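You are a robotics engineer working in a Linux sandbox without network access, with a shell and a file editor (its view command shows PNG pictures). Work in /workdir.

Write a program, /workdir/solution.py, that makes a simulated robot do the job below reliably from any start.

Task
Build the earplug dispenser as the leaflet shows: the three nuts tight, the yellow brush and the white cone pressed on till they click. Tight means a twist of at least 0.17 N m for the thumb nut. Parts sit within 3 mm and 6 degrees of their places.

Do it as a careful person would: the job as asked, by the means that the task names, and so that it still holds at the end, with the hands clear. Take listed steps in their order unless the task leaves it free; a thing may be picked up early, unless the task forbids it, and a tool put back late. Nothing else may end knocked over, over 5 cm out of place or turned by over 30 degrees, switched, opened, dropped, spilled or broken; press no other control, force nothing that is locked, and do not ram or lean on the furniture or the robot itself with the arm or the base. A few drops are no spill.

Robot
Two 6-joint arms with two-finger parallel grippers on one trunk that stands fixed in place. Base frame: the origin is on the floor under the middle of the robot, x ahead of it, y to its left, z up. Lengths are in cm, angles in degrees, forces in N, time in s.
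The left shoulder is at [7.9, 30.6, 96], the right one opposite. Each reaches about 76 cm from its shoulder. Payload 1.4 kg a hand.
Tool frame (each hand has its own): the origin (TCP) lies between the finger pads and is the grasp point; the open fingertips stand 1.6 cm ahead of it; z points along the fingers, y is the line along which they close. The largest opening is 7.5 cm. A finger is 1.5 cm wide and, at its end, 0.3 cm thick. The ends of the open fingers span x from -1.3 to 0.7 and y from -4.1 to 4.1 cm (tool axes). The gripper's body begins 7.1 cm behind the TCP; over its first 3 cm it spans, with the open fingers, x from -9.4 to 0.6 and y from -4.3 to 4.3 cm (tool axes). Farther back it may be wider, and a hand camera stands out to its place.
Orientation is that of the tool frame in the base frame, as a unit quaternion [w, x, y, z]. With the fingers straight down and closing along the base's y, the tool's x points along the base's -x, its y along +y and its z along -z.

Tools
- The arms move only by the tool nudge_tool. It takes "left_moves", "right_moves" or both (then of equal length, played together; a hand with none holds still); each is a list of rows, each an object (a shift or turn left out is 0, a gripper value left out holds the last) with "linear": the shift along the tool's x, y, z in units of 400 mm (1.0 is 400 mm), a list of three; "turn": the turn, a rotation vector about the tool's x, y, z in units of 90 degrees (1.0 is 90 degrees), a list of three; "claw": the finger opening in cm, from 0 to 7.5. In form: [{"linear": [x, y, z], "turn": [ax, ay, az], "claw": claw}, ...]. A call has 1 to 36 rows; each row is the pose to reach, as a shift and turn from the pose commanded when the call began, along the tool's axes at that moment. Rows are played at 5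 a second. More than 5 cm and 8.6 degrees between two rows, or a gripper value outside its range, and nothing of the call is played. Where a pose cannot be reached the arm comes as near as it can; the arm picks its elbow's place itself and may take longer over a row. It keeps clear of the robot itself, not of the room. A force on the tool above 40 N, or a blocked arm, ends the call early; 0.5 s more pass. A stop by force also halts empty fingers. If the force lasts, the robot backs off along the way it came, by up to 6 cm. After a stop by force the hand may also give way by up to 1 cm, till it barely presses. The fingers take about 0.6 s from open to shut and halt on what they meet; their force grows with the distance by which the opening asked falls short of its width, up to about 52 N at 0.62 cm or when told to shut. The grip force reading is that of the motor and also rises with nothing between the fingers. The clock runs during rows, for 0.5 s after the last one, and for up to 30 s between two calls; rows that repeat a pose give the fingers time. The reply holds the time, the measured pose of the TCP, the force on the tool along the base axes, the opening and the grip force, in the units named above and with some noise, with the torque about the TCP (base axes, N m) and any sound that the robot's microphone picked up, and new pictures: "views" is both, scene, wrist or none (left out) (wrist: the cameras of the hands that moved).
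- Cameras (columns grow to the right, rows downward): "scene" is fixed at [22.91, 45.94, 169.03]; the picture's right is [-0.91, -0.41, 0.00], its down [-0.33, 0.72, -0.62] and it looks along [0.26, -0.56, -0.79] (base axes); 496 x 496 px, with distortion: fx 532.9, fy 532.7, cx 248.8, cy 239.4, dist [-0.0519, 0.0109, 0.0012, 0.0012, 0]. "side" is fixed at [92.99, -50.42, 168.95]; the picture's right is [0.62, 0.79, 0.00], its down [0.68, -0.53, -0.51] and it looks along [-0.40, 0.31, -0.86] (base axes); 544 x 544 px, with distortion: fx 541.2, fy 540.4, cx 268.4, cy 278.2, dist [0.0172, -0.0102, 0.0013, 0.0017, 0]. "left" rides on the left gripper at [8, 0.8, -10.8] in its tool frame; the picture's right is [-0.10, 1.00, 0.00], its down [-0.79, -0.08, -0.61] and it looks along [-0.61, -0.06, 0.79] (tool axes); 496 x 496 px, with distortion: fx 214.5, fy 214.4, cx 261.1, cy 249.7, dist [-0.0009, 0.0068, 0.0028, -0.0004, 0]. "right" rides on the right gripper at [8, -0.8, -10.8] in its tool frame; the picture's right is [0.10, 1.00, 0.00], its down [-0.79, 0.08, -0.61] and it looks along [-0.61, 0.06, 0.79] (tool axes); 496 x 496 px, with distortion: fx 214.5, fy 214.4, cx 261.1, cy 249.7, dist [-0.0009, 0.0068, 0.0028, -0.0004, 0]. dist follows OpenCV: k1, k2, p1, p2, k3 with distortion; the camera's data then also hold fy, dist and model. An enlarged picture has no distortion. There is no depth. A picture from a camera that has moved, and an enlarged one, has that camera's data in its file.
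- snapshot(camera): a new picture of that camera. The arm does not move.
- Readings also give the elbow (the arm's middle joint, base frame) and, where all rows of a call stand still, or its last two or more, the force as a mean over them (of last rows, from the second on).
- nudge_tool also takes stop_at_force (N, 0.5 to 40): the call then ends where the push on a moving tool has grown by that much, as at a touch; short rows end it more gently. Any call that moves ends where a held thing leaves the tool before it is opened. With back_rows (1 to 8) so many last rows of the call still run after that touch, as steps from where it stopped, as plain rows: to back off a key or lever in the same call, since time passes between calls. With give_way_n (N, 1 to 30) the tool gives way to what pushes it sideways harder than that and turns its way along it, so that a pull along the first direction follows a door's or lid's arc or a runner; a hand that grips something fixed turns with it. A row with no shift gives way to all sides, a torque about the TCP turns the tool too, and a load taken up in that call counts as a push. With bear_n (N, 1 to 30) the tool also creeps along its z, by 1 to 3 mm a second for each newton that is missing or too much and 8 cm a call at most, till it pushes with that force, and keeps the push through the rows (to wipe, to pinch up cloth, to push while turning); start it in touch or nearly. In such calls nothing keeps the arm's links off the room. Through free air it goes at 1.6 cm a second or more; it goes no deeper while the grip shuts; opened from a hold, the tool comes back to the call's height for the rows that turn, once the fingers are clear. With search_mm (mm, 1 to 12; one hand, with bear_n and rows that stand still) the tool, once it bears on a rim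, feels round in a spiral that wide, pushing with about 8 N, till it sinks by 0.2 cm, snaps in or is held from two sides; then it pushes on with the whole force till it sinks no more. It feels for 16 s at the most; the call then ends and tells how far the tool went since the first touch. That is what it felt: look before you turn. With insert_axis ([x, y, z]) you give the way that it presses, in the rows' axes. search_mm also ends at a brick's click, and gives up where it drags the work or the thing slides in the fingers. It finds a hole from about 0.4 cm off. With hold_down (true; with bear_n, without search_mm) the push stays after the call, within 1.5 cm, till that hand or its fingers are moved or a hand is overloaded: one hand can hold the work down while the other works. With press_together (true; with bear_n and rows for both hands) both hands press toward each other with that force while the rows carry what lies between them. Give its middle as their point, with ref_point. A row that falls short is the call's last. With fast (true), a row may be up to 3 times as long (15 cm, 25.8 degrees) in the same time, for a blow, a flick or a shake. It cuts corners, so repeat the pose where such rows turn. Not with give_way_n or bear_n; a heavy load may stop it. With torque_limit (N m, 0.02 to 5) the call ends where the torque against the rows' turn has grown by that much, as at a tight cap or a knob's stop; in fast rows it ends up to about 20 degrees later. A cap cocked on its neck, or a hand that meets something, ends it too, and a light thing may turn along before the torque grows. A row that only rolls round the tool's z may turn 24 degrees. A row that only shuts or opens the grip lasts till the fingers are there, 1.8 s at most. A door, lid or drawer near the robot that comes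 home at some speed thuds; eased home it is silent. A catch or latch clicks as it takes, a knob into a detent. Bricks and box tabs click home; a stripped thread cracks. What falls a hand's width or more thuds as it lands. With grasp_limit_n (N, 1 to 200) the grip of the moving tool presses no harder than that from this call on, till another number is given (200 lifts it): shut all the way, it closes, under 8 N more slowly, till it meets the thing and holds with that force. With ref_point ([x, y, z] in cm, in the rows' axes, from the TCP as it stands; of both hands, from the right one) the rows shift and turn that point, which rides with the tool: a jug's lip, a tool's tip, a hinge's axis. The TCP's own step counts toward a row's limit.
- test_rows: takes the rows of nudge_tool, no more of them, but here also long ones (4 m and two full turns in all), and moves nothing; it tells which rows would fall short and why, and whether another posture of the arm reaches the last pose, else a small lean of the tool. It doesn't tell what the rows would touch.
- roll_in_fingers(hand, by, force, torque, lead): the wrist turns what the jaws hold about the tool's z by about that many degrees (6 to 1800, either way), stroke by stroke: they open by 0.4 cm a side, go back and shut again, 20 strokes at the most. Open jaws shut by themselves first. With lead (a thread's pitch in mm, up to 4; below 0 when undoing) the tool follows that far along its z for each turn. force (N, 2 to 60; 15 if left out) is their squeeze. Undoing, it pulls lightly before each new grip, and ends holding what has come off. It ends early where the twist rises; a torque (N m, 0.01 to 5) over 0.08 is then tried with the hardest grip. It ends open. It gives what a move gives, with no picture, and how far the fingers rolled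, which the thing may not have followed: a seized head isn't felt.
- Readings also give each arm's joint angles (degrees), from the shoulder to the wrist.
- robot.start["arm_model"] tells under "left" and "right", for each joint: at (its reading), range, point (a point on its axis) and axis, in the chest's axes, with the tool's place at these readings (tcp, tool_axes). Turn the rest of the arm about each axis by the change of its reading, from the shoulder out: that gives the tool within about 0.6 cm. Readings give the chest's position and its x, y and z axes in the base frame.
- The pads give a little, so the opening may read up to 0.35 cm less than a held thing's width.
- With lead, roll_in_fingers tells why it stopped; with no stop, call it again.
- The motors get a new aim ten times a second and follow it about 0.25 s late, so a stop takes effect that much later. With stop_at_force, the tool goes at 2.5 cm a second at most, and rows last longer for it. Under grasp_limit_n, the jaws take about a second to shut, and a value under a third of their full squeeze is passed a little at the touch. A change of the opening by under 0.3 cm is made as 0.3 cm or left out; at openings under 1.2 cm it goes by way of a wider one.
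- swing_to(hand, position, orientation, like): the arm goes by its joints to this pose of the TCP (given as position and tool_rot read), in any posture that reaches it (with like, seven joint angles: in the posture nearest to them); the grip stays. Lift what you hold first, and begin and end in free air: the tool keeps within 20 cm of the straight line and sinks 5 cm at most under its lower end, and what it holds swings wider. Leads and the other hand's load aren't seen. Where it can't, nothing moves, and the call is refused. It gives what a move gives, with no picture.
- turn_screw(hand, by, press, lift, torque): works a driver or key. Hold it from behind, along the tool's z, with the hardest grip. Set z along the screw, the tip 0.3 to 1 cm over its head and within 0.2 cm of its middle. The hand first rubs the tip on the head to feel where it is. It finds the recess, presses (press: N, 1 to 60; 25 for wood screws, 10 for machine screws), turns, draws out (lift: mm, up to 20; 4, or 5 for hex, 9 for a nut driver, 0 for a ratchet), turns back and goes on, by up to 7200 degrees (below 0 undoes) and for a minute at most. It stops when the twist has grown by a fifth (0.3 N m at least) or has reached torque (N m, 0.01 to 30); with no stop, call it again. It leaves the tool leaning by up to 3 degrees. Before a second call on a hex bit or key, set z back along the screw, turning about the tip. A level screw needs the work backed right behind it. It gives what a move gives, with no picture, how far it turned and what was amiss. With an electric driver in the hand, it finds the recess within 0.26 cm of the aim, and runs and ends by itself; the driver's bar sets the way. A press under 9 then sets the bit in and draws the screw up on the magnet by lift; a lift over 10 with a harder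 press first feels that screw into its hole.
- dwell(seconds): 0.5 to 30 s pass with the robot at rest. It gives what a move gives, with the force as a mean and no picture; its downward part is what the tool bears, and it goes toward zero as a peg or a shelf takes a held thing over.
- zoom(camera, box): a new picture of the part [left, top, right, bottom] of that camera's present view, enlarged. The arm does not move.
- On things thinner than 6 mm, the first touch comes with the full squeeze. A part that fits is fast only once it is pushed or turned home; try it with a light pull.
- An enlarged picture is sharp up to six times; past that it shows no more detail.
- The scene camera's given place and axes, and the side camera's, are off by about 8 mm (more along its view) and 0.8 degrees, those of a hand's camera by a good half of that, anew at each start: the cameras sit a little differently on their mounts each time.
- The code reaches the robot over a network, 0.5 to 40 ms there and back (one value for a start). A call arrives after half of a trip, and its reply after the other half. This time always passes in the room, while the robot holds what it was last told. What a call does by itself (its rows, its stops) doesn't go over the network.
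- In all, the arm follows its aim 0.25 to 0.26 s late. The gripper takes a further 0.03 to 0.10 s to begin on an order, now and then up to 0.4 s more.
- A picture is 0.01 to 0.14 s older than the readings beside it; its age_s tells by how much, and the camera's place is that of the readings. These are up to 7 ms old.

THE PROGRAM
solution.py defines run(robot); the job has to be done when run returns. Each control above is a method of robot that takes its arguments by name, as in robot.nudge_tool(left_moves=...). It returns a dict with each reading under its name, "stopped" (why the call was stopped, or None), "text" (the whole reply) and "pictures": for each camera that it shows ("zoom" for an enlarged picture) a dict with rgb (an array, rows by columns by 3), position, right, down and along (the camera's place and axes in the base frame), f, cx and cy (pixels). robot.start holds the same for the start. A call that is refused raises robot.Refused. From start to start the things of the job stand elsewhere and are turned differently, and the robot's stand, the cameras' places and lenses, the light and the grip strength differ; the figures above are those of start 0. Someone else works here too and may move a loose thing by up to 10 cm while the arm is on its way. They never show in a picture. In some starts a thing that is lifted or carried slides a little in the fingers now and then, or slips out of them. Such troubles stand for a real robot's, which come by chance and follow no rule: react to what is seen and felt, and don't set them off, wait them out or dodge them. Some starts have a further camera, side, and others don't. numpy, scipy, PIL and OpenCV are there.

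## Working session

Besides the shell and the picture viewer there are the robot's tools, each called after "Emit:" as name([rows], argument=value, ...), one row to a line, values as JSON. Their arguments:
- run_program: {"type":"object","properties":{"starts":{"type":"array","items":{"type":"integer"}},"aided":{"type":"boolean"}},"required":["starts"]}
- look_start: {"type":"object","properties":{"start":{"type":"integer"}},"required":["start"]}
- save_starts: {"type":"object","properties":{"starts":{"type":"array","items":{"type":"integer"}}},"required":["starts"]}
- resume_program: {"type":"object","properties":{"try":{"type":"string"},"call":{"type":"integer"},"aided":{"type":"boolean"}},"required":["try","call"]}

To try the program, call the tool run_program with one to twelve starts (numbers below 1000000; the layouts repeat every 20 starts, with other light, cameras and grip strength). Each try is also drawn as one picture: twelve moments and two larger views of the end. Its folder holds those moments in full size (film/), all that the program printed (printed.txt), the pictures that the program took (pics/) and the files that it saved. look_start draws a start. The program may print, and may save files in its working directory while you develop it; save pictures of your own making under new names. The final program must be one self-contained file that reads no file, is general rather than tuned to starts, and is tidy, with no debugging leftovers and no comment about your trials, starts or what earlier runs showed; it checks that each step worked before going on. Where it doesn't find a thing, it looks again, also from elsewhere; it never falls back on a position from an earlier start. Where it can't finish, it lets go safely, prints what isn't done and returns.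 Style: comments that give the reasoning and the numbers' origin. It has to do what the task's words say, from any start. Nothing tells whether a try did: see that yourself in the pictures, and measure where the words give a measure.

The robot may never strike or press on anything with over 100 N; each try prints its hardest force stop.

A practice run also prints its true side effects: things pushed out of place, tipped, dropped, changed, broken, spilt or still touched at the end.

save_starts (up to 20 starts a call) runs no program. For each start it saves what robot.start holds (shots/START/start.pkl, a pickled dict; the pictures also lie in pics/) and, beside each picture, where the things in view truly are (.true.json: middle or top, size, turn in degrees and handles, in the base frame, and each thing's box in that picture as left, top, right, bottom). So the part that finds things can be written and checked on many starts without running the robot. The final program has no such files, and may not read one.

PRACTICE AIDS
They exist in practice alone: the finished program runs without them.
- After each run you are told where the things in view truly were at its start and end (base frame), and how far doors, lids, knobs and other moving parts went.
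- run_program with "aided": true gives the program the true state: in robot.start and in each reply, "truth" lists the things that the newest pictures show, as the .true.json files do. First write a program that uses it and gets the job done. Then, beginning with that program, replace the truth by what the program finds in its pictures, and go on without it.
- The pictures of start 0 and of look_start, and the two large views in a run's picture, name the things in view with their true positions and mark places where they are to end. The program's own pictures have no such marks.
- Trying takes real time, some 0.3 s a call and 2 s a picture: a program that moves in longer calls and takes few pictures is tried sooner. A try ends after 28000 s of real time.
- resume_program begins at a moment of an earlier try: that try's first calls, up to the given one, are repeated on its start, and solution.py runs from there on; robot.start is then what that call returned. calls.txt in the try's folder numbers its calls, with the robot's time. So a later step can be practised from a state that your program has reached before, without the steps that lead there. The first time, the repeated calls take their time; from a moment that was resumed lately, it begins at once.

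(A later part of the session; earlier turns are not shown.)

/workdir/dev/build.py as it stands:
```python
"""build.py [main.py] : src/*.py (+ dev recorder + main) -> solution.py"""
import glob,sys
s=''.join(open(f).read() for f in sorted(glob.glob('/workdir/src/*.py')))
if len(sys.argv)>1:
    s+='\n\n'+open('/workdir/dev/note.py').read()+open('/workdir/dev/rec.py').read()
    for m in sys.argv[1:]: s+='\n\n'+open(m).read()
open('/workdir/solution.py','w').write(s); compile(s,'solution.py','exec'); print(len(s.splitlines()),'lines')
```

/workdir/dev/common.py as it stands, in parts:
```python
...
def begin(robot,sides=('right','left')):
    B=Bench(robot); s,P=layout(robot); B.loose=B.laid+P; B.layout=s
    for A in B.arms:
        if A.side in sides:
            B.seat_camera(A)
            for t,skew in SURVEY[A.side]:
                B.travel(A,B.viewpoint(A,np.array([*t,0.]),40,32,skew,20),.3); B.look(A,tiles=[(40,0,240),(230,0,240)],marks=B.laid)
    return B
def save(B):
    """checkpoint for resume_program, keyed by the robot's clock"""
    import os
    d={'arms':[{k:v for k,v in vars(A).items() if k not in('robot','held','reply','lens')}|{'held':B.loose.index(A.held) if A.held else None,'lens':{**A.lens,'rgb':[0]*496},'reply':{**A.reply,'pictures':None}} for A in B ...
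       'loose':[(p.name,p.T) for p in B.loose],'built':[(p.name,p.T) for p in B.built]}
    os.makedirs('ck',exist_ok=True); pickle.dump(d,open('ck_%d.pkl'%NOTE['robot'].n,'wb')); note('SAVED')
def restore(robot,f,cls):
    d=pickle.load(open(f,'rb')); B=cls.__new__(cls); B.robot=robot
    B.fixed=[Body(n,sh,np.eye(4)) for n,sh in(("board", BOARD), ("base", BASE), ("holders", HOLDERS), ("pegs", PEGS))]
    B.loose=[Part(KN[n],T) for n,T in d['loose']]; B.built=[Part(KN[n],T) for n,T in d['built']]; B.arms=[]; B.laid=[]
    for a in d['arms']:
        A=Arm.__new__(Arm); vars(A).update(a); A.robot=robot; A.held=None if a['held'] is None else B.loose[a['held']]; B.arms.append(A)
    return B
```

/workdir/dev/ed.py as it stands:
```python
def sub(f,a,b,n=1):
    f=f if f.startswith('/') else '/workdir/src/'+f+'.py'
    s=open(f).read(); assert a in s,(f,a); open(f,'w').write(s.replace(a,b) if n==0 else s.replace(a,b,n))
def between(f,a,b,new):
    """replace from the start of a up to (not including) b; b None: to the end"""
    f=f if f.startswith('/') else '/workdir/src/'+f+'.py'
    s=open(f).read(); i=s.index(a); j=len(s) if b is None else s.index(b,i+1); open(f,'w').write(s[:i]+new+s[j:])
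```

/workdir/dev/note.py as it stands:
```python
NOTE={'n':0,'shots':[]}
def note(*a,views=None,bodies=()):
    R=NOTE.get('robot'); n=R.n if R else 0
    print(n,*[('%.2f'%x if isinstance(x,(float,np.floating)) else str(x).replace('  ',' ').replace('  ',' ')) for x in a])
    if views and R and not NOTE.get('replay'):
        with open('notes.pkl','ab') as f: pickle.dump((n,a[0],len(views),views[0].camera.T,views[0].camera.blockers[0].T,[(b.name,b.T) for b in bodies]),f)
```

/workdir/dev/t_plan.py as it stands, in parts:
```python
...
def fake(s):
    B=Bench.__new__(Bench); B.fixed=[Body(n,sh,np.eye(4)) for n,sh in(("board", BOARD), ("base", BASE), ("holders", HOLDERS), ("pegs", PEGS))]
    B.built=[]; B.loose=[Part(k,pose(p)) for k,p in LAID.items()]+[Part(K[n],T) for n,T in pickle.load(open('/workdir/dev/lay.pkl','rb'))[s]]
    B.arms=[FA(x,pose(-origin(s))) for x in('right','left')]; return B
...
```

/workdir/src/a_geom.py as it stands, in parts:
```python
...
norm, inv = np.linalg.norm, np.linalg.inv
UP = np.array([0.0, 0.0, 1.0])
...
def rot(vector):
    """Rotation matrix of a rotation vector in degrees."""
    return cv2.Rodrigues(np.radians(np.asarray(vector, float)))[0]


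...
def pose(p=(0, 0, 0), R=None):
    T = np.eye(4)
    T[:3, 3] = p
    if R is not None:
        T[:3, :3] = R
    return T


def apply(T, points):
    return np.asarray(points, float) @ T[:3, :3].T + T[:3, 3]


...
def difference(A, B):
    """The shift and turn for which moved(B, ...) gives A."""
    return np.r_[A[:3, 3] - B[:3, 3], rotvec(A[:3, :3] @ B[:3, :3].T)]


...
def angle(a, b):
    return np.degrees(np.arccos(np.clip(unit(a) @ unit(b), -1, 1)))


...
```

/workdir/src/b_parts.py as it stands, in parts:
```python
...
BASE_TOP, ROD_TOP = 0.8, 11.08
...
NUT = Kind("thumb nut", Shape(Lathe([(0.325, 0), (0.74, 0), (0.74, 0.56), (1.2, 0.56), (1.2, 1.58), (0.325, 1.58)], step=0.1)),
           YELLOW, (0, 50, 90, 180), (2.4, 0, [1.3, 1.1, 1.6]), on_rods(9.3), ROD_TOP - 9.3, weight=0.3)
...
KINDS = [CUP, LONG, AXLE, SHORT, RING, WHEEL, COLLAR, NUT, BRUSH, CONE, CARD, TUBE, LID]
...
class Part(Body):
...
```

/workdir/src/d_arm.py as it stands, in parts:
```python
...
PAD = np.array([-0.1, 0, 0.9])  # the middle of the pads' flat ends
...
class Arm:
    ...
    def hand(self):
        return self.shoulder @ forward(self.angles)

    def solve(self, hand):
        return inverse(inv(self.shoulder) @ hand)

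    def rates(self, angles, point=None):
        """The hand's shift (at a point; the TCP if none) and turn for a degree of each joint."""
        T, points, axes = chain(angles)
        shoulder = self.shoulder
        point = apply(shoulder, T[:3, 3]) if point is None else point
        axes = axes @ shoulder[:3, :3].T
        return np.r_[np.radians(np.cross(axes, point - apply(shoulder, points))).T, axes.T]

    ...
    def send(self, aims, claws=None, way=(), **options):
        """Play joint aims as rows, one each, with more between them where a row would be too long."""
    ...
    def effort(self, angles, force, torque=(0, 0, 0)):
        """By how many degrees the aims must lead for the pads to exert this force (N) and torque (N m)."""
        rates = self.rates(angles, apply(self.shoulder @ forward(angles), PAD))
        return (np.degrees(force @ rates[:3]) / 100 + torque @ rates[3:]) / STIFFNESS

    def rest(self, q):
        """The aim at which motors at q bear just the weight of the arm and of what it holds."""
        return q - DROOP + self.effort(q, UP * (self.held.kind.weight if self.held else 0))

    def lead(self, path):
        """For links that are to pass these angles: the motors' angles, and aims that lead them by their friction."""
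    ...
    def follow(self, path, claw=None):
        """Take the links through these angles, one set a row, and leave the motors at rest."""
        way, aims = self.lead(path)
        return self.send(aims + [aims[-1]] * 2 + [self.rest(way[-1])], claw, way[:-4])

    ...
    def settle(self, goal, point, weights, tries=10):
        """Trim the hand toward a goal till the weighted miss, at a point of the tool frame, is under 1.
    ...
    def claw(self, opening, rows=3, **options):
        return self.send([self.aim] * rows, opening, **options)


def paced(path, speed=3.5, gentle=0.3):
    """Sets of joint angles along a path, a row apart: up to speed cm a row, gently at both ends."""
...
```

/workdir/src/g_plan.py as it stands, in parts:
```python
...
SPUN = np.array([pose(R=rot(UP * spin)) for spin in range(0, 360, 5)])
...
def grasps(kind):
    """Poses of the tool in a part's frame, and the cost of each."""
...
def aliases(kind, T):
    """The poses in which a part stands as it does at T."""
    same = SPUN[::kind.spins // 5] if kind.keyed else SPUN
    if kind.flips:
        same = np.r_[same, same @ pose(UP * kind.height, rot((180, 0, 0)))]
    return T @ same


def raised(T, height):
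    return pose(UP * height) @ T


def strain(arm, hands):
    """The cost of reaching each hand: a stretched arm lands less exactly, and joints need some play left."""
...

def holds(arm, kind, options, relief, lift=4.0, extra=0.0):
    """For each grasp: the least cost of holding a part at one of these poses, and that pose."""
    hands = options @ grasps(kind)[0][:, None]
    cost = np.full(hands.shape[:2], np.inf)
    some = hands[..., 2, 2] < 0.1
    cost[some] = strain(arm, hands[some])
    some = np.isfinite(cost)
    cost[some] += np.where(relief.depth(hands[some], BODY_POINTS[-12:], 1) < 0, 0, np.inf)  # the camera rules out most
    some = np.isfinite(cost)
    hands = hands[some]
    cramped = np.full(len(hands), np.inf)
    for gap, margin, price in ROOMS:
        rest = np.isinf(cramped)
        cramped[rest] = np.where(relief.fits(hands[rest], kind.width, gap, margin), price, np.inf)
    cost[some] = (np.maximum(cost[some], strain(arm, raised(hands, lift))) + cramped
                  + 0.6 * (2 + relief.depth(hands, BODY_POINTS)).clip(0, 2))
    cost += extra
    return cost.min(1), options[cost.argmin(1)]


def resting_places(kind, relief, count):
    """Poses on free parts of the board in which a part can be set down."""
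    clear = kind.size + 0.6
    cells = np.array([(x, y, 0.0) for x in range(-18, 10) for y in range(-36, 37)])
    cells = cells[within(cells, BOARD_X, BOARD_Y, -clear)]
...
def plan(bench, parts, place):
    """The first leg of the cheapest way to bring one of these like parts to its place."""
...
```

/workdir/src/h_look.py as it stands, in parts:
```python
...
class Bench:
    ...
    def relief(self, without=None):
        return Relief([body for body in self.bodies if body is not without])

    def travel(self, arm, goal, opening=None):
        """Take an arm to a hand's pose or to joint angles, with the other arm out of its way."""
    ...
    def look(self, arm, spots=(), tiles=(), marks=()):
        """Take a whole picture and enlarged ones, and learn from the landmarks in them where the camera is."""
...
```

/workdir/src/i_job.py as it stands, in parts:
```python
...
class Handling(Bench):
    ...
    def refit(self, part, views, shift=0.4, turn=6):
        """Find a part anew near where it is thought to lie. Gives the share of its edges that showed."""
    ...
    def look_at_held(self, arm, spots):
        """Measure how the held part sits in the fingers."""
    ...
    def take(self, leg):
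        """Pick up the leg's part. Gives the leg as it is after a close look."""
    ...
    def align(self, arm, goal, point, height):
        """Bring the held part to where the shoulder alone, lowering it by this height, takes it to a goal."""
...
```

Emit:
run_program(starts=[8,6,0,3], aided=true)

```text
start 8: the program ran to its end; ended at 687 s after 443 calls; force stops 0; side effects: none; picture: runs/017_start8/film.png
truly, at the start (base frame, cm): catch cup middle [46.5, 3.0, 76.4], turned -90.0 degrees; long sleeve middle [60.1, 31.1, 76.2], turned -108.0 degrees; long sleeve middle [50.6, 31.5, 76.2], turned -86.0 degrees; long sleeve middle [40.0, 17.7, 76.2], turned 73.0 degrees; axle plate middle [62.6, 7.0, 77.1], turned -90.0 degrees; glide ring middle [54.0, 20.5, 76.2], turned -90.0 degrees; dosing wheel middle [65.0, 20.0, 77.5], turned -90.0 degrees; short sleeve middle [50.5, -25.5, 76.6], turned -90.0 degrees; short sleeve middle [50.5, -30.5, 76.6], turned -90.0 degrees; short sleeve middle [50.5, -35.5, 76.6], turned -90.0 degrees; collar plate middle [62.6, -30.5, 76.0], turned -90.0 degrees; hopper tube middle [69.8, -44.5, 79.1], turned -90.0 degrees; hopper lid middle [55.0, -44.5, 76.6], turned -90.0 degrees; sign card middle [45.0, -6.5, 77.2], turned -90.0 degrees; thumb nut middle [42.3, -21.4, 75.9], turned -150.0 degrees; thumb nut middle [43.6, -28.7, 75.9], turned -13.0 degrees
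truly, at the end (base frame, cm): catch cup middle [58.2, -12.1, 77.2], turned -111.0 degrees; long sleeve middle [58.8, -5.8, 78.1], turned -138.0 degrees; long sleeve middle [58.8, -18.2, 78.1], turned -150.0 degrees; long sleeve middle [67.6, -12.1, 78.1], turned 32.0 degrees; axle plate middle [62.6, -12.1, 82.3], turned -90.0 degrees; glide ring middle [61.0, -12.1, 81.2], turned -91.0 degrees; dosing wheel middle [61.0, -12.2, 83.9], turned -91.0 degrees; short sleeve middle [67.6, -12.1, 82.4], turned -80.0 degrees; short sleeve middle [58.9, -5.9, 82.4], turned -65.0 degrees; short sleeve middle [58.8, -18.3, 82.4], turned -74.0 degrees; collar plate middle [62.6, -12.1, 84.7], turned -91.0 degrees; hopper tube middle [69.8, -44.5, 79.1], turned -90.0 degrees; hopper lid middle [55.0, -44.5, 76.6], turned -90.0 degrees; sign card middle [45.0, -6.5, 77.2], turned -90.0 degrees; thumb nut middle [42.3, -21.4, 75.9], turned -150.0 degrees; thumb nut middle [43.6, -28.7, 75.9], turned -13.0 degrees
 real 715 {'zoom': (135, 110), 'swing_to': (2, 1), 'nudge_tool': (306, 558)}

start 6: the program ran to its end; ended at 425 s after 279 calls; force stops 0; side effects: none; picture: runs/017_start6/film.png
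truly, at the start (base frame, cm): catch cup middle [31.5, -12.0, 76.4], turned -90.0 degrees; long sleeve middle [28.5, 15.0, 76.2], turned -92.0 degrees; long sleeve middle [40.8, 12.0, 76.2], turned -136.0 degrees; long sleeve middle [32.1, 16.6, 76.2], turned -86.0 degrees; axle plate middle [47.6, -8.0, 77.1], turned -90.0 degrees; glide ring middle [39.0, 5.5, 76.2], turned -90.0 degrees; dosing wheel middle [50.0, 5.0, 77.5], turned -90.0 degrees; short sleeve middle [24.7, -45.4, 74.8], turned 97.0 degrees; short sleeve middle [59.2, -34.6, 75.5], turned 23.0 degrees; short sleeve middle [35.5, -50.5, 76.6], turned -90.0 degrees; collar plate middle [47.6, -45.5, 76.0], turned -90.0 degrees; hopper tube middle [51.9, -64.1, 79.1], turned -66.0 degrees; hopper lid middle [40.0, -59.5, 76.6], turned -90.0 degrees; sign card middle [30.0, -21.5, 77.2], turned -90.0 degrees; thumb nut middle [25.5, -40.8, 75.1], turned -155.0 degrees; thumb nut middle [31.5, -43.0, 75.9], turned 135.0 degrees
truly, at the end (base frame, cm): catch cup middle [43.3, -27.0, 77.2], turned -122.0 degrees; long sleeve middle [43.9, -33.2, 78.1], turned -162.0 degrees; long sleeve middle [52.7, -27.0, 78.1], turned 178.0 degrees; long sleeve middle [43.9, -20.8, 78.1], turned -131.0 degrees; axle plate middle [47.6, -27.0, 82.3], turned -90.0 degrees; glide ring middle [39.0, 5.5, 76.2], turned -90.0 degrees; dosing wheel middle [50.0, 5.0, 77.5], turned -90.0 degrees; short sleeve middle [24.7, -45.4, 74.8], turned 97.0 degrees; short sleeve middle [43.8, -20.8, 82.4], turned 27.0 degrees; short sleeve middle [52.6, -27.0, 82.4], turned -49.0 degrees; collar plate middle [47.6, -45.5, 76.0], turned -90.0 degrees; hopper tube middle [51.9, -64.1, 79.1], turned -66.0 degrees; hopper lid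 middle [40.0, -59.5, 76.6], turned -90.0 degrees; sign card middle [30.0, -21.5, 77.2], turned -90.0 degrees; thumb nut middle [25.5, -40.8, 75.1], turned -156.0 degrees; thumb nut middle [31.5, -43.0, 75.9], turned 135.0 degrees
Traceback (most recent call last):
  File "solution.py", line 1618, in run
    try: msg = main(R) or ''
               ~~~~^^^
  File "solution.py", line 1659, in main
    L=B.take(L); B.put(L,pose(pl)); B.let_go(L.arm); p=L.part
  File "solution.py", line 1514, in take
    raise Trouble(f"the {kind.name} can't be reached")
<run_path>.Trouble: the short sleeve can't be reached
 real 404 {'zoom': (85, 71), 'swing_to': (2, 1), 'nudge_tool': (192, 302)}

start 0: the program ran to its end; ended at 153 s after 96 calls; force stops 0; side effects: none; picture: runs/017_start0/film.png
truly, at the start (base frame, cm): catch cup middle [46.5, 3.0, 76.4], turned -90.0 degrees; long sleeve middle [39.1, 12.1, 74.8], turned 90.0 degrees; long sleeve middle [41.6, 15.3, 77.3], turned -70.0 degrees; long sleeve middle [75.1, 17.4, 76.2], turned 20.0 degrees; axle plate middle [62.6, 7.0, 77.1], turned -90.0 degrees; glide ring middle [54.0, 20.5, 76.2], turned -90.0 degrees; dosing wheel middle [65.0, 20.0, 77.5], turned -90.0 degrees; short sleeve middle [40.7, -34.5, 75.5], turned -83.0 degrees; short sleeve middle [44.1, -27.0, 76.6], turned 16.0 degrees; short sleeve middle [50.5, -35.5, 76.6], turned -90.0 degrees; collar plate middle [62.6, -30.5, 76.0], turned -90.0 degrees; hopper tube middle [66.0, -52.2, 78.7], turned -2.0 degrees; hopper lid middle [55.0, -44.5, 76.6], turned -90.0 degrees; sign card middle [45.0, -6.5, 77.2], turned -90.0 degrees; thumb nut middle [40.5, -15.0, 75.0], turned 94.0 degrees; thumb nut middle [48.0, -18.2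, 75.9], turned -78.0 degrees
truly, at the end (base frame, cm): catch cup middle [58.3, -12.0, 77.2], turned -111.0 degrees; long sleeve middle [39.1, 12.1, 74.8], turned 90.0 degrees; long sleeve middle [67.6, -12.0, 78.1], turned -98.0 degrees; long sleeve middle [75.1, 17.4, 76.2], turned 20.0 degrees; axle plate middle [62.6, 7.0, 77.1], turned -90.0 degrees; glide ring middle [54.0, 20.5, 76.2], turned -90.0 degrees; dosing wheel middle [65.0, 20.0, 77.5], turned -90.0 degrees; short sleeve middle [40.7, -34.5, 75.5], turned -83.0 degrees; short sleeve middle [44.1, -27.0, 76.6], turned 16.0 degrees; short sleeve middle [50.5, -35.5, 76.6], turned -90.0 degrees; collar plate middle [62.6, -30.5, 76.0], turned -90.0 degrees; hopper tube middle [66.0, -52.2, 78.7], turned -2.0 degrees; hopper lid middle [55.0, -44.5, 76.6], turned -90.0 degrees; sign card middle [45.0, -6.5, 77.2], turned -90.0 degrees; thumb nut middle [40.5, -15.1, 75.0], turned 95.0 degrees; thumb nut middle [48.0, -18.2, 75.9], turned -78.0 degrees
Traceback (most recent call last):
  File "solution.py", line 1618, in run
    try: msg = main(R) or ''
               ~~~~^^^
  File "solution.py", line 1659, in main
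    L=B.take(L); B.put(L,pose(pl)); B.let_go(L.arm); p=L.part
  File "solution.py", line 1514, in take
    raise Trouble(f"the {kind.name} can't be reached")
<run_path>.Trouble: the long sleeve can't be reached
 real 158 {'zoom': (41, 36), 'swing_to': (2, 1), 'nudge_tool': (53, 104)}

start 3: the program ran to its end; ended at 743 s after 489 calls; force stops 0; side effects: none; picture: runs/017_start3/film.png
truly, at the start (base frame, cm): catch cup middle [46.5, -2.0, 76.4], turned -90.0 degrees; long sleeve middle [46.2, 24.9, 76.2], turned -94.0 degrees; long sleeve middle [63.9, 22.7, 76.2], turned 31.0 degrees; long sleeve middle [48.0, -15.3, 77.3], turned -32.0 degrees; axle plate middle [62.6, 2.0, 77.1], turned -90.0 degrees; glide ring middle [54.0, 15.5, 76.2], turned -90.0 degrees; dosing wheel middle [65.0, 15.0, 77.5], turned -90.0 degrees; short sleeve middle [74.4, -35.3, 75.5], turned 21.0 degrees; short sleeve middle [43.1, -25.0, 76.6], turned 132.0 degrees; short sleeve middle [50.5, -40.5, 76.6], turned -90.0 degrees; collar plate middle [62.6, -35.5, 76.0], turned -90.0 degrees; hopper tube middle [70.8, -55.8, 78.6], turned -6.0 degrees; hopper lid middle [43.6, -57.0, 76.2], turned -116.0 degrees; sign card middle [45.0, -11.5, 77.2], turned -90.0 degrees; thumb nut middle [47.0, -29.3, 75.9], turned 59.0 degrees; thumb nut middle [39.1, -19.5, 75.2], turned 85.0 degrees
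truly, at the end (base frame, cm): catch cup middle [58.2, -17.0, 77.2], turned -110.0 degrees; long sleeve middle [58.8, -10.8, 78.1], turned -116.0 degrees; long sleeve middle [58.9, -23.1, 78.1], turned -30.0 degrees; long sleeve middle [67.6, -17.0, 78.1], turned -37.0 degrees; axle plate middle [62.7, -17.0, 82.3], turned -90.0 degrees; glide ring middle [61.0, -17.0, 81.2], turned -120.0 degrees; dosing wheel middle [61.0, -17.0, 83.9], turned -90.0 degrees; short sleeve middle [58.9, -23.2, 82.4], turned 52.0 degrees; short sleeve middle [67.7, -17.0, 82.4], turned 142.0 degrees; short sleeve middle [58.9, -10.8, 82.4], turned -55.0 degrees; collar plate middle [62.7, -17.0, 84.7], turned -90.0 degrees; hopper tube middle [70.9, -55.8, 78.6], turned -6.0 degrees; hopper lid middle [43.6, -57.0, 76.2], turned -116.0 degrees; sign card middle [45.0, -11.5, 77.2], turned -90.0 degrees; thumb nut middle [47.4, -22.2, 75.9], turned 54.0 degrees; thumb nut middle [39.1, -19.5, 75.2], turned 85.0 degrees
 real 733 {'zoom': (143, 119), 'swing_to': (2, 1), 'nudge_tool': (344, 568)}
```

```bash
cd /workdir
rm -rf runs/*/pics; ls runs/017_start8 | tr '\n' ' '; ls runs/017_start3 | tr '\n' ' '; du -sh runs; df -h . | tail -1; grep -v ' look' runs/017_start8/log.txt | cut -c1-150 | sed -n '1,32p;75,95p'; tail -15 runs/017_start0/log.txt | head -8| cut -c1-150;  tail -13 runs/017_start6/log.txt | head -5| cut -c1-150
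```

```text
calls.txt ck ck_101.pkl ck_128.pkl ck_185.pkl ck_220.pkl ck_257.pkl ck_291.pkl ck_319.pkl ck_370.pkl ck_40.pkl ck_406.pkl ck_443.pkl ck_70.pkl film film.png log.txt notes.pkl printed.txt rec.pkl solution.py calls.txt ck ck_125.pkl ck_192.pkl ck_227.pkl ck_259.pkl ck_294.pkl ck_330.pkl ck_40.pkl ck_400.pkl ck_457.pkl ck_489.pkl ck_65.pkl ck_99.pkl film film.png log.txt notes.pkl printed.txt rec.pkl solution.py 1.5G	runs
/dev/vda        252G  3.1G   79G   4% /
4 layout 8
40 SAVED
40 LEG cup right 0.00 True 31.30
44 refit cup 0.76 [-14.44 15.03 0.03] 0.06
45 settle 0 0.40
46 settle 0 0.78
47 took cup right 4.62 11.80 [ 0.01 0.04 0.1 -0.06 -0.19 0. ]
51 held cup 0.66 [-0.12 -0.01 0.01 -0.04 -0.51 0.03] [0.02 0.01 0.01 0.14 0.12 0.1 ]
56 settle 4 0.56
58 held cup 0.66 [ 0.04 0.01 -0.05 -0. 0.19 0. ] [0.02 0.01 0.01 0.15 0.12 0.1 ]
65 settle 7 1.40
66 sink -0.23 [-0.12 -0.06 0.07 -0.46 1.29 -0.1 ] [1.5, 0.0, -0.1]
70 refit cup 0.79 [-2.84 -0.1 0.89] 0.14
70 END [-0.14 -0.1 0.09 0.02 -0.14 -0. ]
70 SAVED
70 LEG long sleeve right 0.85 True 97.50
73 refit long sleeve 0.88 [-20.99 29.75 -1.05] 0.11
74 settle 0 0.74
79 settle 4 0.92
80 took long sleeve right 1.48 52.90 [-0.08 -0.06 0.05 -0.32 0.01 0.11]
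84 held long sleeve 0.90 [-0.08 -0. 0.03 0.03 -1.83 -0.04] [0.05 0.02 0.01 0.4 1.07 0.1 ]
87 settle 2 1.14
89 held long sleeve 0.86 [ 0. -0. -0.01 -0.1 -0.61 0.14] [0.06 0.02 0.01 0.4 1.07 0.1 ]
92 settle 3 1.05
93 sink 0.28 [ 0.22 0.07 10.56 0.46 -0.37 -0.07] [-3.0, -1.3, -1.2]
94 sink -1.26 [ 0.1 0.03 9.02 0.12 0.83 -0.07] [-2.2, -0.1, -1.0]
95 down 0.41 [ 0.12 0.01 0.41 0.01 -0.37 -0.03] [-1.6, 0.4, -0.3]
96 down 0.30 [ 0.12 0.03 0.3 0.15 -0.29 -0.16] [-3.4, -1.0, 0.2]
97 down 0.12 [ 0.12 0. 0.12 0.04 -0.23 0.15] [-3.3, -0.7, 0.3]
101 refit long sleeve 0.73 [ 6.51 -0.03 0.81] 0.10
101 END [-0.09 -0.03 0.01 -0.06 -0.07 -0. ]
101 SAVED
185 END [-0.03 0.05 0.02 -0. -0.01 0. ]
185 SAVED
185 LEG axle plate right 0.81 True 303.50
188 refit axle plate 0.85 [ 0.06 19. 0.02] 0.16
191 settle 2 1.06
193 settle 1 0.50
194 took axle plate right 1.07 53.20 [ 0.09 0.01 0.03 0.06 -0.05 0. ]
200 held axle plate 0.83 [-0.01 -0. -0.07 -0.23 0. -0.41] [0.01 0.01 0. 0.04 0.04 0.16]
204 settle 3 0.84
208 held axle plate 0.83 [-0. 0. -0. 0.01 -0.02 0. ] [0.01 0.01 0. 0.04 0.04 0.16]
214 settle 6 1.22
215 sink -0.74 [-0.08 -0.05 5.04 -0.02 1.64 -0.11] [-2.0, -0.5, -1.2]
216 down 0.15 [ 0.05 -0.03 0.15 -0.22 0.18 0.09] [-0.9, -0.4, -0.4]
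220 refit axle plate 0.83 [0.06 0.03 5.35] 0.17
220 END [ 0.06 0.03 0.05 0.06 -0.15 0.04]
220 SAVED
220 LEG short sleeve right 0.64 True 349.80
223 refit short sleeve 0.92 [-10.43 -13.55 0.05] 0.10
224 settle 0 0.94
231 settle 6 3.01
232 took short sleeve right 1.46 52.80 [ 0.21 0. 0.34 0.36 -0.27 -0.07]
92 refit long sleeve 0.86 [6.67 0.04 0.82] 0.03
92 END [ 0.07 0.04 0.02 -0. 0.03 0. ]
92 SAVED
92 LEG long sleeve left 1.95 True 138.80
96 look left 0.83 0.83 304 2.13 [ 0.57 -0.05 -0.23 0. -0.17 0.09]
96 refit long sleeve 0.60 [-20.25 20.37 -0.28] 90.10
Traceback (most recent call last):
  File "solution.py", line 1618, in run
276 SAVED
276 LEG short sleeve right 3.36 True 418.10
279 look right 0.65 0.73 244 3.83 [ 0.08 0.1 -0. 0.41 -0.13 0.05]
279 refit short sleeve 0.50 [-20.17 -19.11 -0.29] 92.22
Traceback (most recent call last):
```

```bash
cd /workdir && python - <<'EOF'
import sys; sys.path.insert(0,'dev')
from ed import *
sub('g_plan','''def holds(arm, kind, options, relief, lift=4.0, extra=0.0):
    """For each grasp: the least cost of holding a part at one of these poses, and that pose."""''','''def hold_costs(arm, kind, options, relief, lift):
    """For each grasp and each of these poses: the cost of holding a part there and of lifting it."""''')
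sub('g_plan','''    cost += extra
''','''    return cost


def holds(arm, kind, options, relief, lift=4.0, extra=0.0):
    """For each grasp: the least cost of holding a part at one of these poses, and that pose."""
    cost = hold_costs(arm, kind, options, relief, lift) + extra
''')
open('src/g_plan.py','a').write('''

def widest_sweep(arm, T, relief):
    """The hands of the longest easy stroke that turns a nut at T clockwise."""
    tools, base = grasps(NUT)
    options = (T @ SPUN)[::-1]
    costs = np.tile(hold_costs(arm, NUT, options, relief, 2.5), 2)
    best = (-np.inf, None)
    for tool, price, row in zip(tools, base, costs):
        for run in np.split(np.arange(len(row)), np.flatnonzero(np.diff(row < 2.4)) + 1):
            worth = (1 - row[run] / 5).sum() * (1 - price / 4)
            if worth > best[0]:
                best = (worth, options[run % len(options)] @ tool)
    return best[1]
''')
EOF
cat > /tmp/t.py <<'EOF'
import sys; sys.path.insert(0,'/workdir/dev')
from t_plan import *
for s in (8,3,6):
    B=fake(s)
    for k in KINDS[:7]:
        B.loose=[p for p in B.loose if p.kind is not k]; B.built+=[Part(k,pose(p)) for p in k.places]
    for pl in NUT.places:
        for A in B.arms:
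            H=widest_sweep(A,pose(pl),B.relief())
            if H is not None: print(s,pl,A.side,5*(len(H)-1),round(angle(H[0][:3,2],-UP)),A.solve(H[[0,-1]])[0].round().tolist(),A.solve(H[[0,-1]])[1])
        B.built.append(Part(NUT,pose(pl)))
EOF
python /tmp/t.py
```

```text
8 (6.6, 0.0, 9.3) right 105 72 [[4.0, 62.0, -28.0, 0.0, 56.0, -29.0], [29.0, 70.0, -46.0, 19.0, -63.0, 39.0]] [-3.84 -1.18]
8 (6.6, 0.0, 9.3) left 25 72 [[-38.0, 76.0, -53.0, -4.0, 17.0, -6.0], [-31.0, 75.0, -51.0, -6.0, -13.0, 4.0]] [-0.39 -0.67]
8 (-2.2, 6.2, 9.3) right 80 52 [[16.0, 47.0, -15.0, 18.0, 36.0, -35.0], [33.0, 47.0, -14.0, 17.0, -36.0, 34.0]] [-6.62 -6.78]
8 (-2.2, 6.2, 9.3) left 80 72 [[-41.0, 51.0, -2.0, -28.0, 30.0, -11.0], [-21.0, 68.0, -41.0, 16.0, -63.0, 39.0]] [-9.89 -1.73]
8 (-2.2, -6.2, 9.3) right 60 56 [[-0.0, 57.0, -33.0, 52.0, 55.0, -73.0], [10.0, 32.0, 19.0, -16.0, 8.0, -5.0]] [ -3.02 -16.24]
8 (-2.2, -6.2, 9.3) left 15 72 [[-39.0, 65.0, -30.0, -16.0, -15.0, 5.0], [-35.0, 70.0, -42.0, -7.0, -33.0, 12.0]] [-3.59 -1.69]
3 (6.6, 0.0, 9.3) right 110 72 [[-1.0, 62.0, -30.0, 7.0, 60.0, -35.0], [25.0, 66.0, -39.0, 17.0, -64.0, 41.0]] [-3.53 -2.07]
3 (-2.2, 6.2, 9.3) right 80 48 [[12.0, 46.0, -17.0, 27.0, 37.0, -42.0], [27.0, 42.0, -8.0, 16.0, -30.0, 31.0]] [-6.18 -8.19]
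3 (-2.2, 6.2, 9.3) left 75 72 [[-45.0, 58.0, -16.0, -20.0, 34.0, -12.0], [-26.0, 69.0, -41.0, 4.0, -54.0, 27.0]] [-6.4  -1.83]
3 (-2.2, -6.2, 9.3) right 60 56 [[-6.0, 61.0, -41.0, 64.0, 56.0, -83.0], [4.0, 31.0, 21.0, -16.0, 13.0, -9.0]] [ -1.73 -16.77]
6 (6.6, 0.0, 9.3) right 120 32 [[-2.0, 36.0, -6.0, 44.0, 28.0, -58.0], [10.0, 39.0, -11.0, 50.0, -30.0, 67.0]] [-8.7  -7.55]
6 (6.6, 0.0, 9.3) left 35 72 [[-56.0, 75.0, -51.0, -4.0, 25.0, -9.0], [-47.0, 72.0, -45.0, -8.0, -17.0, 6.0]] [-0.61 -1.32]
6 (-2.2, 6.2, 9.3) right 85 0 [[11.0, 37.0, -10.0, 63.0, -0.0, 26.0], [8.0, 26.0, 7.0, 56.0, -0.0, 108.0]] [ -7.78 -12.52]
6 (-2.2, 6.2, 9.3) left 100 68 [[-64.0, 57.0, -21.0, -1.0, 49.0, -28.0], [-41.0, 69.0, -48.0, 28.0, -60.0, 45.0]] [-5.34 -0.95]
6 (-2.2, -6.2, 9.3) right 95 0 [[1.0, 24.0, 11.0, 55.0, 0.0, -109.0], [-3.0, 36.0, -7.0, 61.0, 0.0, -18.0]] [-13.48  -8.46]
6 (-2.2, -6.2, 9.3) left 15 72 [[-60.0, 70.0, -40.0, -12.0, 5.0, -2.0], [-56.0, 71.0, -43.0, -10.0, -13.0, 4.0]] [-1.89 -1.57]
```

```bash
cd /workdir && cat > dev/m_nut1.py <<'EOF'
def main(robot):
    B=restore(robot,'/workdir/runs/017_start8/ck_443.pkl',Handling); k=NUT; pl=pose(NUT.places[0])
    L=plan(B,[p for p in B.loose if p.kind is k],pl); L=B.take(L); A=L.arm; p=L.part; top=raised(pl,k.entry)
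    S=widest_sweep(A,top,B.relief(p)); note('sweep',len(S))
    opts=aliases(k,top); c=strain(A,opts@inv(A.grip)); j=c.argmin()
    while c[(j+1)%72]<1.5: j=(j+1)%72
    goal=opts[j]; point=top[:3,3]; spots=[np.r_[apply(raised(goal,1),k.corners),[point-2*UP]]]
    B.travel(A,raised(goal,1.5)@inv(A.grip))
    for i in range(2): B.look_at_held(A,spots); B.align(A,goal,point,.4)
    save(B)
    def st(tag): r=A.reply; note(tag,difference(A.hand@A.grip,goal),A.opening,r['right_ft_force'],r['right_wrist_torque'],A.aim-A.q,[l for l in r['text'].split('\n') if 'sound' in l.lower() or 'click' in l or 'stop' in l.lower()])
    for push in range(3):
        A.follow([A.angles+np.eye(6)[1]*(-.9)/A.rates(A.angles,point)[2,1]]); st('sink')
    B.look_at_held(A,spots)
    def turn(deg,force):
        H=A.hand; path=A.solve(np.array([pose(point,rot(UP*a))@pose(-point)@H for a in np.linspace(0,deg,15)]))[0]
        way,aims=A.lead(paced(path,3)); aims=[a+A.effort(w,-UP*force) for a,w in zip(aims,way)]
        A.send(aims+[aims[-1]]*2+[A.rest(way[-1])],None,way[:-3])
    for i in range(3): turn(-30,2); st('turn')
    B.look_at_held(A,spots); A.held=None; A.claw(3.6); z=p.T[2,3]
    for i in range(8):
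        V=B.look(A,spots); T=p.T=pose((6.6,0,z)); B.refit(p,V[1:],.3,3); z=p.T[2,3]; note('NUT z',z); save(B)
        S2=raised(S,z-ROD_TOP); A.follow(paced(np.r_[[A.angles],A.solve(S2[::-1])[0]],4)); A.settle(S2[0],PAD,np.diag(1/np.array([.15,.15,.15,2,2,5])),4)
        A.claw(0,3); A.grip=inv(A.hand)@p.T; goal=p.T; st('grip')
        turn(-5*(len(S)-1),2); st('turn'); A.claw(3.6)
EOF
python dev/build.py dev/common.py dev/m_nut1.py
```

```text
1696 lines
```

Emit:
resume_program(try="017_start8", call=443)

```text
start 8: the program ran to its end; ended at 901 s after 111 calls; force stops 0; side effects: none; picture: runs/018_start8/film.png
truly, at the start (base frame, cm): catch cup middle [46.5, 3.0, 76.4], turned -90.0 degrees; long sleeve middle [60.1, 31.1, 76.2], turned -108.0 degrees; long sleeve middle [50.6, 31.5, 76.2], turned -86.0 degrees; long sleeve middle [40.0, 17.7, 76.2], turned 73.0 degrees; axle plate middle [62.6, 7.0, 77.1], turned -90.0 degrees; glide ring middle [54.0, 20.5, 76.2], turned -90.0 degrees; dosing wheel middle [65.0, 20.0, 77.5], turned -90.0 degrees; short sleeve middle [50.5, -25.5, 76.6], turned -90.0 degrees; short sleeve middle [50.5, -30.5, 76.6], turned -90.0 degrees; short sleeve middle [50.5, -35.5, 76.6], turned -90.0 degrees; collar plate middle [62.6, -30.5, 76.0], turned -90.0 degrees; hopper tube middle [69.8, -44.5, 79.1], turned -90.0 degrees; hopper lid middle [55.0, -44.5, 76.6], turned -90.0 degrees; sign card middle [45.0, -6.5, 77.2], turned -90.0 degrees; thumb nut middle [42.3, -21.4, 75.9], turned -150.0 degrees; thumb nut middle [43.6, -28.7, 75.9], turned -13.0 degrees
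truly, at the end (base frame, cm): catch cup middle [58.3, -12.2, 77.2], turned -110.0 degrees; long sleeve middle [58.9, -5.9, 78.1], turned -137.0 degrees; long sleeve middle [59.0, -18.2, 78.1], turned -150.0 degrees; long sleeve middle [67.7, -12.1, 78.1], turned 32.0 degrees; axle plate middle [62.7, -12.1, 82.3], turned -90.0 degrees; glide ring middle [61.1, -12.1, 81.2], turned -90.0 degrees; dosing wheel middle [61.2, -12.2, 83.9], turned -91.0 degrees; short sleeve middle [67.7, -12.1, 82.4], turned -79.0 degrees; short sleeve middle [58.9, -5.9, 82.4], turned -64.0 degrees; short sleeve middle [59.0, -18.3, 82.4], turned -74.0 degrees; collar plate middle [62.7, -12.2, 84.7], turned -90.0 degrees; hopper tube middle [69.8, -44.5, 79.1], turned -90.0 degrees; hopper lid middle [55.0, -44.5, 76.6], turned -90.0 degrees; sign card middle [45.0, -6.5, 77.2], turned -90.0 degrees; thumb nut middle [42.3, -21.4, 75.9], turned -149.0 degrees; thumb nut middle [43.6, -28.7, 75.9], turned -13.0 degrees
 real 451 {'nudge_tool': (85, 414), 'zoom': (26, 25)}
```

```bash
cd /workdir && d=$(ls -d runs/018*); echo $d; grep -v ' look' $d/log.txt | cut -c1-210
```

```text
runs/018_start8
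3 refit thumb nut 0.32 [-16.46 -23.55 0.03] 0.00
6 settle 2 0.14
11 settle 4 0.47
12 took thumb nut right 2.26 53.10 [ 0.03 -0.02 -0.03 0.22 0.6 -0.45]
13 sweep 22
16 held thumb nut 0.82 [-0.26 -0.02 0.16 -0.14 -2.85 0.24] [0.04 0.05 0.01 0.29 0.27 0.1 ]
18 settle 1 0.63
20 held thumb nut 0.78 [-0.05 -0.01 0.08 -0.14 0.13 0.21] [0.04 0.05 0. 0.31 0.28 0.1 ]
25 settle 5 1.23
25 SAVED
26 sink [ 0.3 0. 0.4 -0.73 0.04 -0.04] 2.26 [-5.0, 0.0, 0.2] [0.01, -0.03, 0.01] [-0.01 0.06 0.49 -0.33 0.12 0.01] []
27 sink [ 0.22 0.01 -0.04 -0.75 0.46 0.01] 2.26 [-4.7, -0.9, -0.7] [-0.03, 0.01, 0.0] [ 0.02 0.04 -0.37 -0.24 0.02 0. ] []
28 sink [ 0.23 0.08 -0.05 -0.73 0.44 0.07] 2.26 [-4.6, -0.8, 0.0] [-0.01, -0.04, -0.01] [-0.08 0.36 -0.24 -0.23 0.09 -0. ] []
30 held thumb nut 0.81 [-0.05 -0. 0.08 -0.01 0.01 0.01] [0.04 0.05 0. 0.31 0.28 0.1 ]
31 turn [ 0.22 0.17 -1.05 -0.7 1.19 -29.72] 2.26 [1.2, 0.0, -3.3] [-0.03, 0.09, 0.04] [-0.05 -1.4 -0.53 0.44 -0.14 -0.2 ] []
32 turn [ 0.25 -0.17 -1.11 -0.47 1.55 -59.72] 2.26 [-1.8, -0.2, -1.1] [-0.05, -0.05, -0.02] [ 0.24 -0.3 -0.56 -0.3 -0.25 0.07] []
33 turn [ 0.08 -0.26 -1.11 1.79 1.19 -88.51] 2.28 [2.8, -1.1, -2.5] [-0.25, 0.3, 0.07] [ 0.13 -1.1 0.7 2.23 -1.02 1.37] []
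35 held thumb nut 0.72 [-0.01 -0. 0.03 0.15 0.43 -0.24] [0.08 0.07 0.03 0.72 2.01 0.12]
38 refit thumb nut 0.83 [ 6.63 -0.03 9.92] 2.00
38 NUT z 9.92
38 SAVED
41 settle 2 0.82
42 grip [ 0. -0. 0. -0. -0. -0.] 2.24 [-3.6, -1.0, 0.9] [-0.05, -0.13, -0.03] [-0.08 -0.25 -0.37 0.02 -0.71 -0.26] []
43 turn [ -0.3 -0.32 -0.06 -0.88 -0.21 -105.68] 2.24 [-5.8, -3.9, 0.4] [0.13, -0.18, 0.01] [ 0.05 -0.27 -0.14 -1.05 0.68 -0.25] []
46 refit thumb nut 0.00 [6.6 0. 9.92] 0.00
46 NUT z 9.92
46 SAVED
49 settle 2 1.14
50 grip [ 0. -0. -0. 0. -0. 0.] 2.26 [-4.0, 0.3, -1.0] [0.05, -0.05, 0.05] [-0.04 -0.27 -0.23 -0.42 -0.36 0.09] []
51 turn [ -0.22 -0.24 -0.07 -1.14 -0.13 -105.48] 2.26 [-4.1, -0.9, 0.4] [0.08, -0.1, 0.0] [-0. -0.49 0.38 -1.54 0.54 -0.19] []
54 refit thumb nut 0.00 [6.6 0. 9.92] 0.00
54 NUT z 9.92
54 SAVED
59 settle 4 1.23
60 grip [ 0. -0. 0. 0. 0. -0.] 2.26 [-2.2, 0.5, -0.1] [0.06, -0.12, 0.01] [-0.03 -0.27 -0.21 -0.31 -0.32 0. ] []
61 turn [ -0.2 -0.19 -0.05 -0.76 -0.18 -105.3 ] 2.26 [-6.1, -2.2, 0.1] [0.05, -0.15, 0.02] [-0.02 -0.16 -0.41 -0.59 0.4 -0.01] []
64 refit thumb nut 0.00 [6.6 0. 9.92] 0.00
64 NUT z 9.92
64 SAVED
69 settle 4 1.19
70 grip [ 0. 0. 0. -0. -0. -0.] 2.24 [2.0, -0.2, 0.1] [-0.03, 0.01, -0.03] [ 0.01 -0.26 -0.31 -0.64 0.01 0.11] []
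71 turn [ -0.17 -0.13 -0.08 -0.69 -0. -105.22] 2.24 [-2.4, 0.8, -0.2] [0.04, -0.05, 0.05] [-0.02 -0.23 -0.22 -0.77 0.23 -0.13] []
74 refit thumb nut 0.00 [6.6 0. 9.92] 0.00
74 NUT z 9.92
74 SAVED
79 settle 4 1.38
80 grip [ 0. -0. -0. 0. 0. 0.] 2.24 [2.6, 0.2, -0.6] [-0.02, -0.04, 0.03] [-0.2 -0.26 -0.27 -0.08 -0.09 -0.02] []
81 turn [ -0.15 -0.06 -0.08 -0.84 0.19 -104.66] 2.24 [-2.1, -1.7, 0.4] [-0.13, -0.03, -0.02] [ 0.03 0.02 -0.69 -0.27 -0.33 0.39] []
84 refit thumb nut 0.00 [6.6 0. 9.92] 0.00
84 NUT z 9.92
84 SAVED
89 settle 4 1.55
90 grip [ 0. -0. 0. -0. 0. -0.] 2.28 [-0.3, 0.7, 0.0] [0.03, 0.03, 0.0] [-0.11 -0.24 -0.58 0.18 0.09 -0. ] []
91 turn [ -0.12 -0.02 -0.1 -0.45 0. -105.06] 2.28 [-2.4, -1.5, 0.0] [0.01, -0.1, 0.05] [-0.06 -0.31 -0.22 -0.43 0.12 -0.05] []
94 refit thumb nut 0.00 [6.6 0. 9.92] 0.00
94 NUT z 9.92
94 SAVED
98 settle 3 1.00
99 grip [ 0. 0. -0. -0. -0. -0.] 2.23 [-3.3, -1.0, 0.6] [0.0, -0.06, -0.04] [ 0.03 -0.25 -0.25 -0.09 -0.38 -0.09] []
100 turn [ -0.13 0.03 -0.05 -0.36 -0.02 -104.93] 2.23 [-5.1, -2.4, 0.5] [0.08, -0.05, 0.05] [-0.1 -0.12 -0.55 -0.1 0.05 0.07] []
103 refit thumb nut 0.00 [6.6 0. 9.92] 0.00
103 NUT z 9.92
103 SAVED
108 settle 4 1.26
109 grip [-0. -0. -0. 0. -0. -0.] 2.24 [-5.3, 0.1, 0.2] [-0.01, -0.13, -0.04] [-0.12 -0.25 -0.26 0.18 -0.19 -0.11] []
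110 turn [ -0.04 0.03 -0.01 -0.47 0.09 -104.94] 2.24 [3.5, 2.2, 0.0] [-0.12, 0.02, 0.03] [-0.04 -0.44 0.27 -0.76 -0.03 0.01] []
```

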